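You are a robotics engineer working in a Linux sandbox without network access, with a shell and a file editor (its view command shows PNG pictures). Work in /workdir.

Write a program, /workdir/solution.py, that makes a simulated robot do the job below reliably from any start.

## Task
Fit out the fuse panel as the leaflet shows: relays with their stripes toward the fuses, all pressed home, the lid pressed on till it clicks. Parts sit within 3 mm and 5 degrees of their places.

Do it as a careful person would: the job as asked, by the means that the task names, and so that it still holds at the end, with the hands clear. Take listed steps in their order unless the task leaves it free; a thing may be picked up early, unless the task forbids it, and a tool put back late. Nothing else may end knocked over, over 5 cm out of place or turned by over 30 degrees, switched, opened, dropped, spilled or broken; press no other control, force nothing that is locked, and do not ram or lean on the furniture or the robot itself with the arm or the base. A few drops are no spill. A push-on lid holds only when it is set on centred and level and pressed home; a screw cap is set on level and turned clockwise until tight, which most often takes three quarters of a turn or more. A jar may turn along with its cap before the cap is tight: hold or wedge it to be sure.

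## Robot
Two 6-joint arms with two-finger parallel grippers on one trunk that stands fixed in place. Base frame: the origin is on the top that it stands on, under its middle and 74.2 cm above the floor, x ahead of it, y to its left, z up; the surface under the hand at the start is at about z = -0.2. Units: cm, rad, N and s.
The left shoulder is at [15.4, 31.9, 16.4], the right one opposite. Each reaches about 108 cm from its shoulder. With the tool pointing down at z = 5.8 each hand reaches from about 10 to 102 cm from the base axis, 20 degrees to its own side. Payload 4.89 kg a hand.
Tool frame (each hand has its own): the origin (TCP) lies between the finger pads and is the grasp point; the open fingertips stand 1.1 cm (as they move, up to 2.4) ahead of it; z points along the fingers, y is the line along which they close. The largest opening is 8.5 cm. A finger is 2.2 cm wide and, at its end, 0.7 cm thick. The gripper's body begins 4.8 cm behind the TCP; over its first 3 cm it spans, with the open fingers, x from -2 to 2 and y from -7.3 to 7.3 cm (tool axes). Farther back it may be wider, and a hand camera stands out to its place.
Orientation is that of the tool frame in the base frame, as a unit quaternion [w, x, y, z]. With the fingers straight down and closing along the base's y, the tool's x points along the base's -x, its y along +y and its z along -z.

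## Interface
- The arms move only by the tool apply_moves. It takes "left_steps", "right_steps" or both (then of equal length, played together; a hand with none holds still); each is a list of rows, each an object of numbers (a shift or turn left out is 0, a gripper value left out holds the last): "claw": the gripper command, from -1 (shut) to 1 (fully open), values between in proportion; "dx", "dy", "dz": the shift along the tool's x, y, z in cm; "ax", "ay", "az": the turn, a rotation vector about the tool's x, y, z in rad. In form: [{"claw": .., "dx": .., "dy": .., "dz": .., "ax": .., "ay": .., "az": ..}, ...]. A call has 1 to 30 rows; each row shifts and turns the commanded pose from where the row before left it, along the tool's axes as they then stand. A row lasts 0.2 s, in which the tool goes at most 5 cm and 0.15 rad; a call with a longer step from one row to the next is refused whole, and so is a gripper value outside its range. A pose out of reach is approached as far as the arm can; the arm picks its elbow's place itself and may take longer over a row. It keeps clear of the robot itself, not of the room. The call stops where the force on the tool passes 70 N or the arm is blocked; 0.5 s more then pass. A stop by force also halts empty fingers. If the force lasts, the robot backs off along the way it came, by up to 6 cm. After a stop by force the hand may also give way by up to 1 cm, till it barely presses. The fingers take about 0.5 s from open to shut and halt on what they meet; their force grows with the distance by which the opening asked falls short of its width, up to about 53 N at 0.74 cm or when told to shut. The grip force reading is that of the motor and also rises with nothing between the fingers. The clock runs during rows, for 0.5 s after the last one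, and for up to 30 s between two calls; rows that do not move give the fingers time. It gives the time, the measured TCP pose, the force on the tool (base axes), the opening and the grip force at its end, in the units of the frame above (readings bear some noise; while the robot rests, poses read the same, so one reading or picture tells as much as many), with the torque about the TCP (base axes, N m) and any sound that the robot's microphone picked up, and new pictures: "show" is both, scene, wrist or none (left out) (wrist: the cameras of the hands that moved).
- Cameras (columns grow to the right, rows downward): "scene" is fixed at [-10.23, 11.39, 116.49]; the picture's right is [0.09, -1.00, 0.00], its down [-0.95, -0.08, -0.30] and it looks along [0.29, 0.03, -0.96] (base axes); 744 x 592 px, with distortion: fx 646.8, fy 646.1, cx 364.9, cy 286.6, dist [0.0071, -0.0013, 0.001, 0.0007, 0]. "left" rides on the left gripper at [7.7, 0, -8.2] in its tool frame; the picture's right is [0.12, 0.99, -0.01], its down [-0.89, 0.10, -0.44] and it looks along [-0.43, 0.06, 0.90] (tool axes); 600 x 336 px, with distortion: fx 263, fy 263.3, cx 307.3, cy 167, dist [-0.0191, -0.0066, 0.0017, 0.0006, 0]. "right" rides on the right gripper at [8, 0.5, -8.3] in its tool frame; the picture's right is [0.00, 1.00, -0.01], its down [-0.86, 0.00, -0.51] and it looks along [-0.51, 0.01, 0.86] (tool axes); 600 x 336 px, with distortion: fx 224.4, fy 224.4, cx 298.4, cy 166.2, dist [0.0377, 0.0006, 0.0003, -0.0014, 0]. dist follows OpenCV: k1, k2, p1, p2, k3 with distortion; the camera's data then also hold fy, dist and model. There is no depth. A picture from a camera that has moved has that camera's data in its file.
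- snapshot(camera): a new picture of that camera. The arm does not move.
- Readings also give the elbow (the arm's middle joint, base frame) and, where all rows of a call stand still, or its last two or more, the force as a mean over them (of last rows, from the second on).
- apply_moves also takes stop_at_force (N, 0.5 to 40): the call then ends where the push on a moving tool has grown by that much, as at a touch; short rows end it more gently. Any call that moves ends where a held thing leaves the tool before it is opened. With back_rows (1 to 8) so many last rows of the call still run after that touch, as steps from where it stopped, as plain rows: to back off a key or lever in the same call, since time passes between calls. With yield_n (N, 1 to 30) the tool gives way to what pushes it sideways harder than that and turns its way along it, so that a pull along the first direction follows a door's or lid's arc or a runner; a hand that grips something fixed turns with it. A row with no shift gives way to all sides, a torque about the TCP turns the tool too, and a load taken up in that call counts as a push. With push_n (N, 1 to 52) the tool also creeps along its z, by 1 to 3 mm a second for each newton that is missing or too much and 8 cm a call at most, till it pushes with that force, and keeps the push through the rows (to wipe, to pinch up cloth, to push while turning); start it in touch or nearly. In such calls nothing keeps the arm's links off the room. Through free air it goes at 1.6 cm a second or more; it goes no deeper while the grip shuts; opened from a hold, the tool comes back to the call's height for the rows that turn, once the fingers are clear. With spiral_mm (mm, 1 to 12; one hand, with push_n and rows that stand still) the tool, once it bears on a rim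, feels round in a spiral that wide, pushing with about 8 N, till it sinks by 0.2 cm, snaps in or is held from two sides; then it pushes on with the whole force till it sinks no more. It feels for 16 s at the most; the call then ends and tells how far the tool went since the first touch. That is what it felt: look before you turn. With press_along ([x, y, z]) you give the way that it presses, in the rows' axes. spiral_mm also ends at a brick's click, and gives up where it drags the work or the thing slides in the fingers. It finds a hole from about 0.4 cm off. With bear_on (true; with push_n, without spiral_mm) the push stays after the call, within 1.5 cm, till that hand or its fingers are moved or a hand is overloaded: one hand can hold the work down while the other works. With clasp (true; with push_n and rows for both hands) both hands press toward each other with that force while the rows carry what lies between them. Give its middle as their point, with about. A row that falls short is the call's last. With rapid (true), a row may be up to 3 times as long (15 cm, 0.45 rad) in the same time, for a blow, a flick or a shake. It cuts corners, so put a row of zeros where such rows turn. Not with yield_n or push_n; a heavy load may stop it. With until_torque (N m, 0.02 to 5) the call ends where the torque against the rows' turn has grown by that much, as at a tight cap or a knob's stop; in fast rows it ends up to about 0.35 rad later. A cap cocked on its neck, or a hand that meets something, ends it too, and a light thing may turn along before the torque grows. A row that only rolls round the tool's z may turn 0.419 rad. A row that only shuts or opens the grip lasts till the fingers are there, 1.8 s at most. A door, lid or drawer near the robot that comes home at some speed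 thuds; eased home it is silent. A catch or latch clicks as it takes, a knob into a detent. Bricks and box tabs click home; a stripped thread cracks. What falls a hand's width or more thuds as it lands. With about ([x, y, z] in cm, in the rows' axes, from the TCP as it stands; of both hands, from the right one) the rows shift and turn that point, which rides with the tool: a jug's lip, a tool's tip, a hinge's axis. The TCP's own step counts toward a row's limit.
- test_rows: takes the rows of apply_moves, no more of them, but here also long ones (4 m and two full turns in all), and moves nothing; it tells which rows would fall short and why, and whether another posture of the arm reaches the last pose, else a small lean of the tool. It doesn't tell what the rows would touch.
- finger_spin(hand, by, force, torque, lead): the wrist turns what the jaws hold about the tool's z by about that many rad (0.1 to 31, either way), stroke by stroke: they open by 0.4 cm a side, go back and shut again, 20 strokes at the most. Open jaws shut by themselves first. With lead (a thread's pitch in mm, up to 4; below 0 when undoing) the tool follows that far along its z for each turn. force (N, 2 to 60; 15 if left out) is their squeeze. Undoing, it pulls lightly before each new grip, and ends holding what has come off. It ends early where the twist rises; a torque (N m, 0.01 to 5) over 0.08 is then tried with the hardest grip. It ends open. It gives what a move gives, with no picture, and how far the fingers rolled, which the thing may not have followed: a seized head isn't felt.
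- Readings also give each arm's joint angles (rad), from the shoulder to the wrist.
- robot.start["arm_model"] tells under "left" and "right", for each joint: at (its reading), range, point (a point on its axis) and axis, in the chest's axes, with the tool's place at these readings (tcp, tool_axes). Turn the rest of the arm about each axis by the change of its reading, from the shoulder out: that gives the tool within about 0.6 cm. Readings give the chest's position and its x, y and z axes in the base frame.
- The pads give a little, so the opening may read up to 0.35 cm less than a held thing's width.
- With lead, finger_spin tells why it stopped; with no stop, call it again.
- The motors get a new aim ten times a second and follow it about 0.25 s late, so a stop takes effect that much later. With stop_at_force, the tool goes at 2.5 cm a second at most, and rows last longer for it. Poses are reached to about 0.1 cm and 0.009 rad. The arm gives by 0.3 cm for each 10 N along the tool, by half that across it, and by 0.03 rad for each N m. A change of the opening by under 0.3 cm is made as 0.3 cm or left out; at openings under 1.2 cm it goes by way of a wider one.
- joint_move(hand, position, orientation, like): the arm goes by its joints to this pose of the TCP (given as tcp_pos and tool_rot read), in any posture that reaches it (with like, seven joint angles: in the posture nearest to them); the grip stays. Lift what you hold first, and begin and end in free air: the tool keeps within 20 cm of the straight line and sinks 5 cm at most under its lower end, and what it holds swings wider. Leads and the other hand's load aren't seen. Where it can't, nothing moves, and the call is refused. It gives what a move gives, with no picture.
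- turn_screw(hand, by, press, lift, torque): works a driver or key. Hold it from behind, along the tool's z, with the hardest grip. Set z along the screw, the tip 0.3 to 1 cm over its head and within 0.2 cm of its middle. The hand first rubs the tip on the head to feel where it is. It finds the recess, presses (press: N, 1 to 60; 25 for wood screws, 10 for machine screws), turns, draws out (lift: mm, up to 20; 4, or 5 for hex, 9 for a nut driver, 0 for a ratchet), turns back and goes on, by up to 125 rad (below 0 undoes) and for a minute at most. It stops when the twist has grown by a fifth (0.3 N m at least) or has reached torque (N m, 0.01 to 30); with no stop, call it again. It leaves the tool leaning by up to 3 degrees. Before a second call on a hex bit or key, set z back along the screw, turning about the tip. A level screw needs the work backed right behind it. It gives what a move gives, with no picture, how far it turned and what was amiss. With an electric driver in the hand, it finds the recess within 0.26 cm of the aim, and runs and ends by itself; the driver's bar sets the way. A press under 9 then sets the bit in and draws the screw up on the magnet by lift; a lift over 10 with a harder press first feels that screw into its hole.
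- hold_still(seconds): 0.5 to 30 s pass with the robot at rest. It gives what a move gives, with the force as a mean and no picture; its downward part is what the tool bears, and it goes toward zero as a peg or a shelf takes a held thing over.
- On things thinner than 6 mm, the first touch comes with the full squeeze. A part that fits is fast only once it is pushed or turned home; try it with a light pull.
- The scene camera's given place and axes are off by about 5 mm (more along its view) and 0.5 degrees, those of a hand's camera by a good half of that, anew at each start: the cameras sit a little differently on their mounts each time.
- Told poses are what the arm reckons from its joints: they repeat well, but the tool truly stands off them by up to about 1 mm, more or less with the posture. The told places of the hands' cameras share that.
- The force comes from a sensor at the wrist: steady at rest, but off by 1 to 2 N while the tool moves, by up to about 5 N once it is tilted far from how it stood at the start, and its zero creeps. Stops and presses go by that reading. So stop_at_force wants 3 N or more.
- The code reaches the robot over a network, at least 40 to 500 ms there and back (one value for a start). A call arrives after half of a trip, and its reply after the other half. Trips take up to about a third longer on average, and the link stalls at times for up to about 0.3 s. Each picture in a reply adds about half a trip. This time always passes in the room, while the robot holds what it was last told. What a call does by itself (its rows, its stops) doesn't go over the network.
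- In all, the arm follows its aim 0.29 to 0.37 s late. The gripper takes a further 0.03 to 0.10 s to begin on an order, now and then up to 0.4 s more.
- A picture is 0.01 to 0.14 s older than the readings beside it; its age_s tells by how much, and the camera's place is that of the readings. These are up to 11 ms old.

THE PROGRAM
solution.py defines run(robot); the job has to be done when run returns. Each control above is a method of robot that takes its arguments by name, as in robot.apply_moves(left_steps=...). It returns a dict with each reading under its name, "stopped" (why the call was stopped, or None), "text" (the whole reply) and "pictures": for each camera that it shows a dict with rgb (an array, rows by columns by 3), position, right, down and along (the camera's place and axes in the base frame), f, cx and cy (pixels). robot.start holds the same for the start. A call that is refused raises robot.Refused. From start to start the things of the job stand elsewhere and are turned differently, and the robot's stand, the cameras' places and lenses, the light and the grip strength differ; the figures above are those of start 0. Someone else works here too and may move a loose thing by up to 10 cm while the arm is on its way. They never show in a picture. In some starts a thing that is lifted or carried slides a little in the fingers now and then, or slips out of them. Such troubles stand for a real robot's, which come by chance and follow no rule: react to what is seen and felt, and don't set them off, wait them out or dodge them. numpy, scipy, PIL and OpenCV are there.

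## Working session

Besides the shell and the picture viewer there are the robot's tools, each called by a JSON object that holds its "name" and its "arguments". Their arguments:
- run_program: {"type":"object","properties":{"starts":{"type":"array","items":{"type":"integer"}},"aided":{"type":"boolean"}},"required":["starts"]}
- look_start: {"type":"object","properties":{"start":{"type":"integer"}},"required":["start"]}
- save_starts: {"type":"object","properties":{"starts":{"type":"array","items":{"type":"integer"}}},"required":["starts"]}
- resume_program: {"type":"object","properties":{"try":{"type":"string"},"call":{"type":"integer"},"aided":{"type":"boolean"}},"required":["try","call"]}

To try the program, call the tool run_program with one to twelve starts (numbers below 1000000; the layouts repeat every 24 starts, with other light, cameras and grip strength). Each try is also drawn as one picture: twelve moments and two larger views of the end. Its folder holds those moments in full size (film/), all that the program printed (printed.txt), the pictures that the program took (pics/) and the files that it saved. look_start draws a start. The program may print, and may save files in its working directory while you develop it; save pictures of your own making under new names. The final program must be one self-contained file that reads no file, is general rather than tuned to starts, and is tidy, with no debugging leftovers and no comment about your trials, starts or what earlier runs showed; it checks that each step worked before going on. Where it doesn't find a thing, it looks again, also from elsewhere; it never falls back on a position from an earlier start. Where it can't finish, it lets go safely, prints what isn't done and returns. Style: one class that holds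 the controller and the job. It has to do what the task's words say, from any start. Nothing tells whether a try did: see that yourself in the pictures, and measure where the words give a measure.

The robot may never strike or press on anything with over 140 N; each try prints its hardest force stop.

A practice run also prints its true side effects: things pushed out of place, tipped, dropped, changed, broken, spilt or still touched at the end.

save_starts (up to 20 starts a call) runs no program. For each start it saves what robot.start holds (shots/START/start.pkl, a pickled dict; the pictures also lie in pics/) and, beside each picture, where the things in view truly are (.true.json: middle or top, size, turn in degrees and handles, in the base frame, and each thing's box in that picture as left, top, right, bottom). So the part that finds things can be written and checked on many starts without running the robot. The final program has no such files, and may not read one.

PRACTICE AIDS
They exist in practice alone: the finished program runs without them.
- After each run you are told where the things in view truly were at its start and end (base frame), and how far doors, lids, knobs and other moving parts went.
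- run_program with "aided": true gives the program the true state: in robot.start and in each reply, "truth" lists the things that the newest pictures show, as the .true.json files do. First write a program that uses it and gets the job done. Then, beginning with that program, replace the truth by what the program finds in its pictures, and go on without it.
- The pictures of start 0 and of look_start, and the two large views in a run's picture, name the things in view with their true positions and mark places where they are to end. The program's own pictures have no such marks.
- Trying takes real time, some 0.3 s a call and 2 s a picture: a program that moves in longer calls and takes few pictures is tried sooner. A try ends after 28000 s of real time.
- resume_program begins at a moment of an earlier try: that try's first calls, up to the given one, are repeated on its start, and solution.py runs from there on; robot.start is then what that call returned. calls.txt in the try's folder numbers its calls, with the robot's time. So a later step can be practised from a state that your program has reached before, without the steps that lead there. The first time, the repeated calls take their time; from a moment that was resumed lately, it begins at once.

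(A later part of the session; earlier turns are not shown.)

View /workdir/tmp/sheet_last.png

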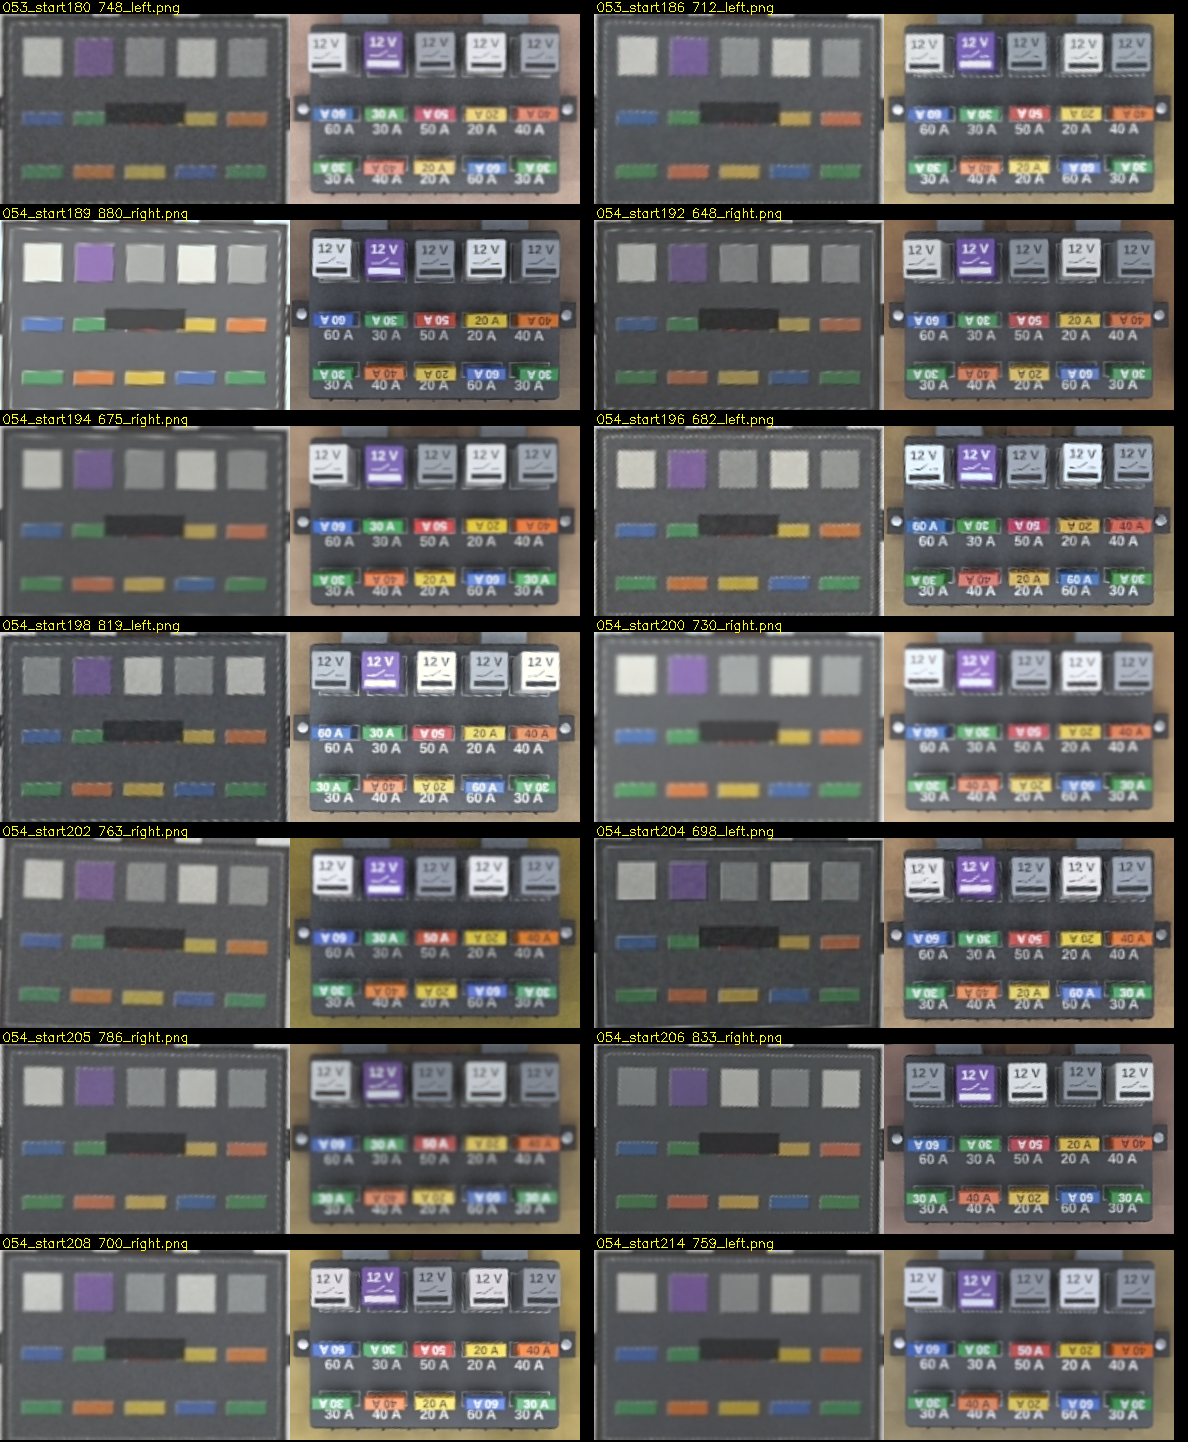

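View /workdir/tmp/ends54.png

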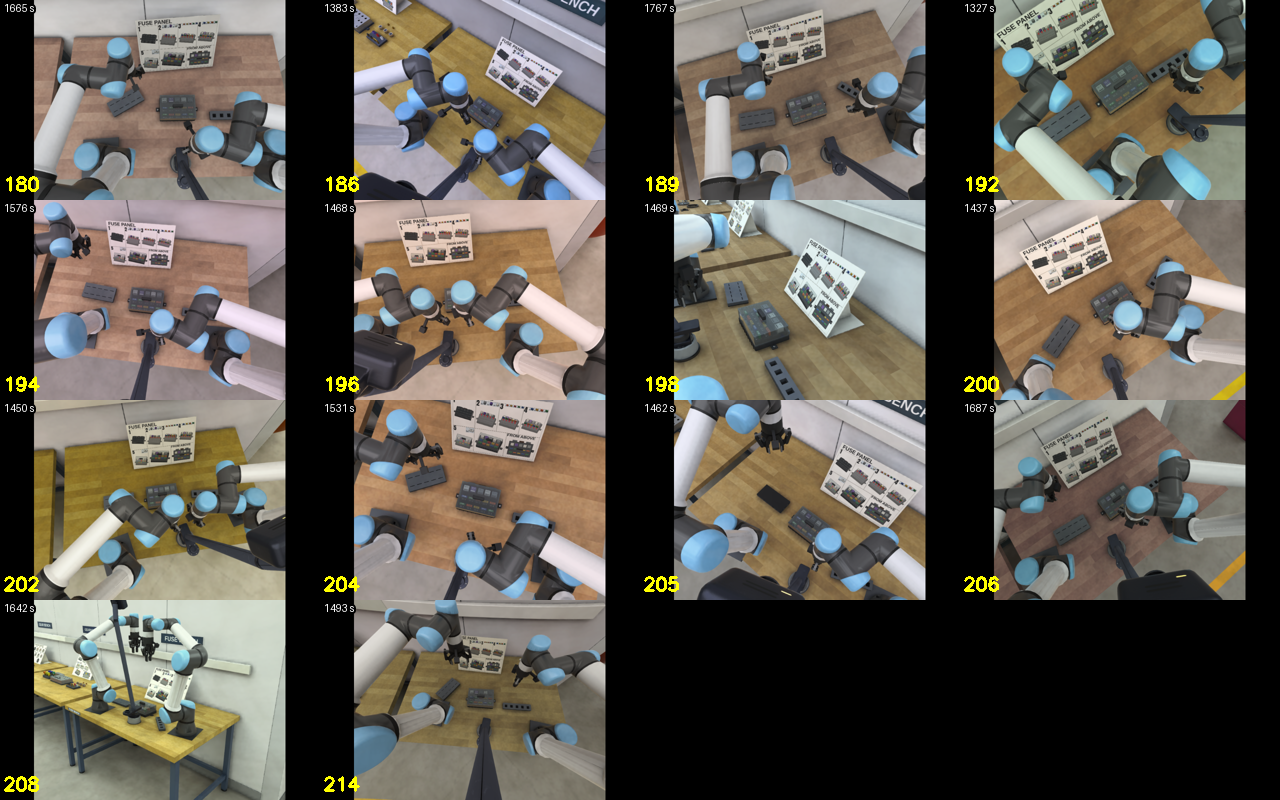

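```bash
cd /workdir && md5sum solution.py runs/053_start180/solution.py runs/054_start214/solution.py && python3 -m py_compile solution.py && echo compiled; grep -nE "open\(|pickle|imread|imwrite|truth|np\.load|np\.save|TODO|debug|trial|start [0-9]|earlier run" solution.py; grep -nE "^(class|def run|import|from) ?" solution.py; grep -n "print(" solution.py; cat runs/05[34]_*/printed.txt | sed 's/^fit_seat\[[^]]*\]: //' | sort | uniq -c
```

```text
e2671c63863b9184f68a330f647e51f6  solution.py
e2671c63863b9184f68a330f647e51f6  runs/053_start180/solution.py
e2671c63863b9184f68a330f647e51f6  runs/054_start214/solution.py
compiled
6:from contextlib import suppress
7:from itertools import product
8:from types import SimpleNamespace as Item
10:import cv2
11:import numpy as np
12:from numpy.linalg import inv, norm
13:from scipy.optimize import least_squares, linear_sum_assignment
14:from scipy.spatial.transform import Rotation
147:class FusePanelFitter:
1758:def run(robot):
1718:                print(f"{step.__name__}{list(arguments)}: {setback}")
1755:        print("Not done: " + "; ".join(missing) if missing else "The panel is fitted out and its lid is on.")
     14 The panel is fitted out and its lid is on.
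      1 the fuse slipped out of the fingers
      1 the hand was held up on the way down
      2 the hands find no place to meet
      2 the jaws did not close on the fuse
      2 the relay does not go into its socket
      1 the relay is no longer where it was
      1 the relay slipped out of the fingers
```

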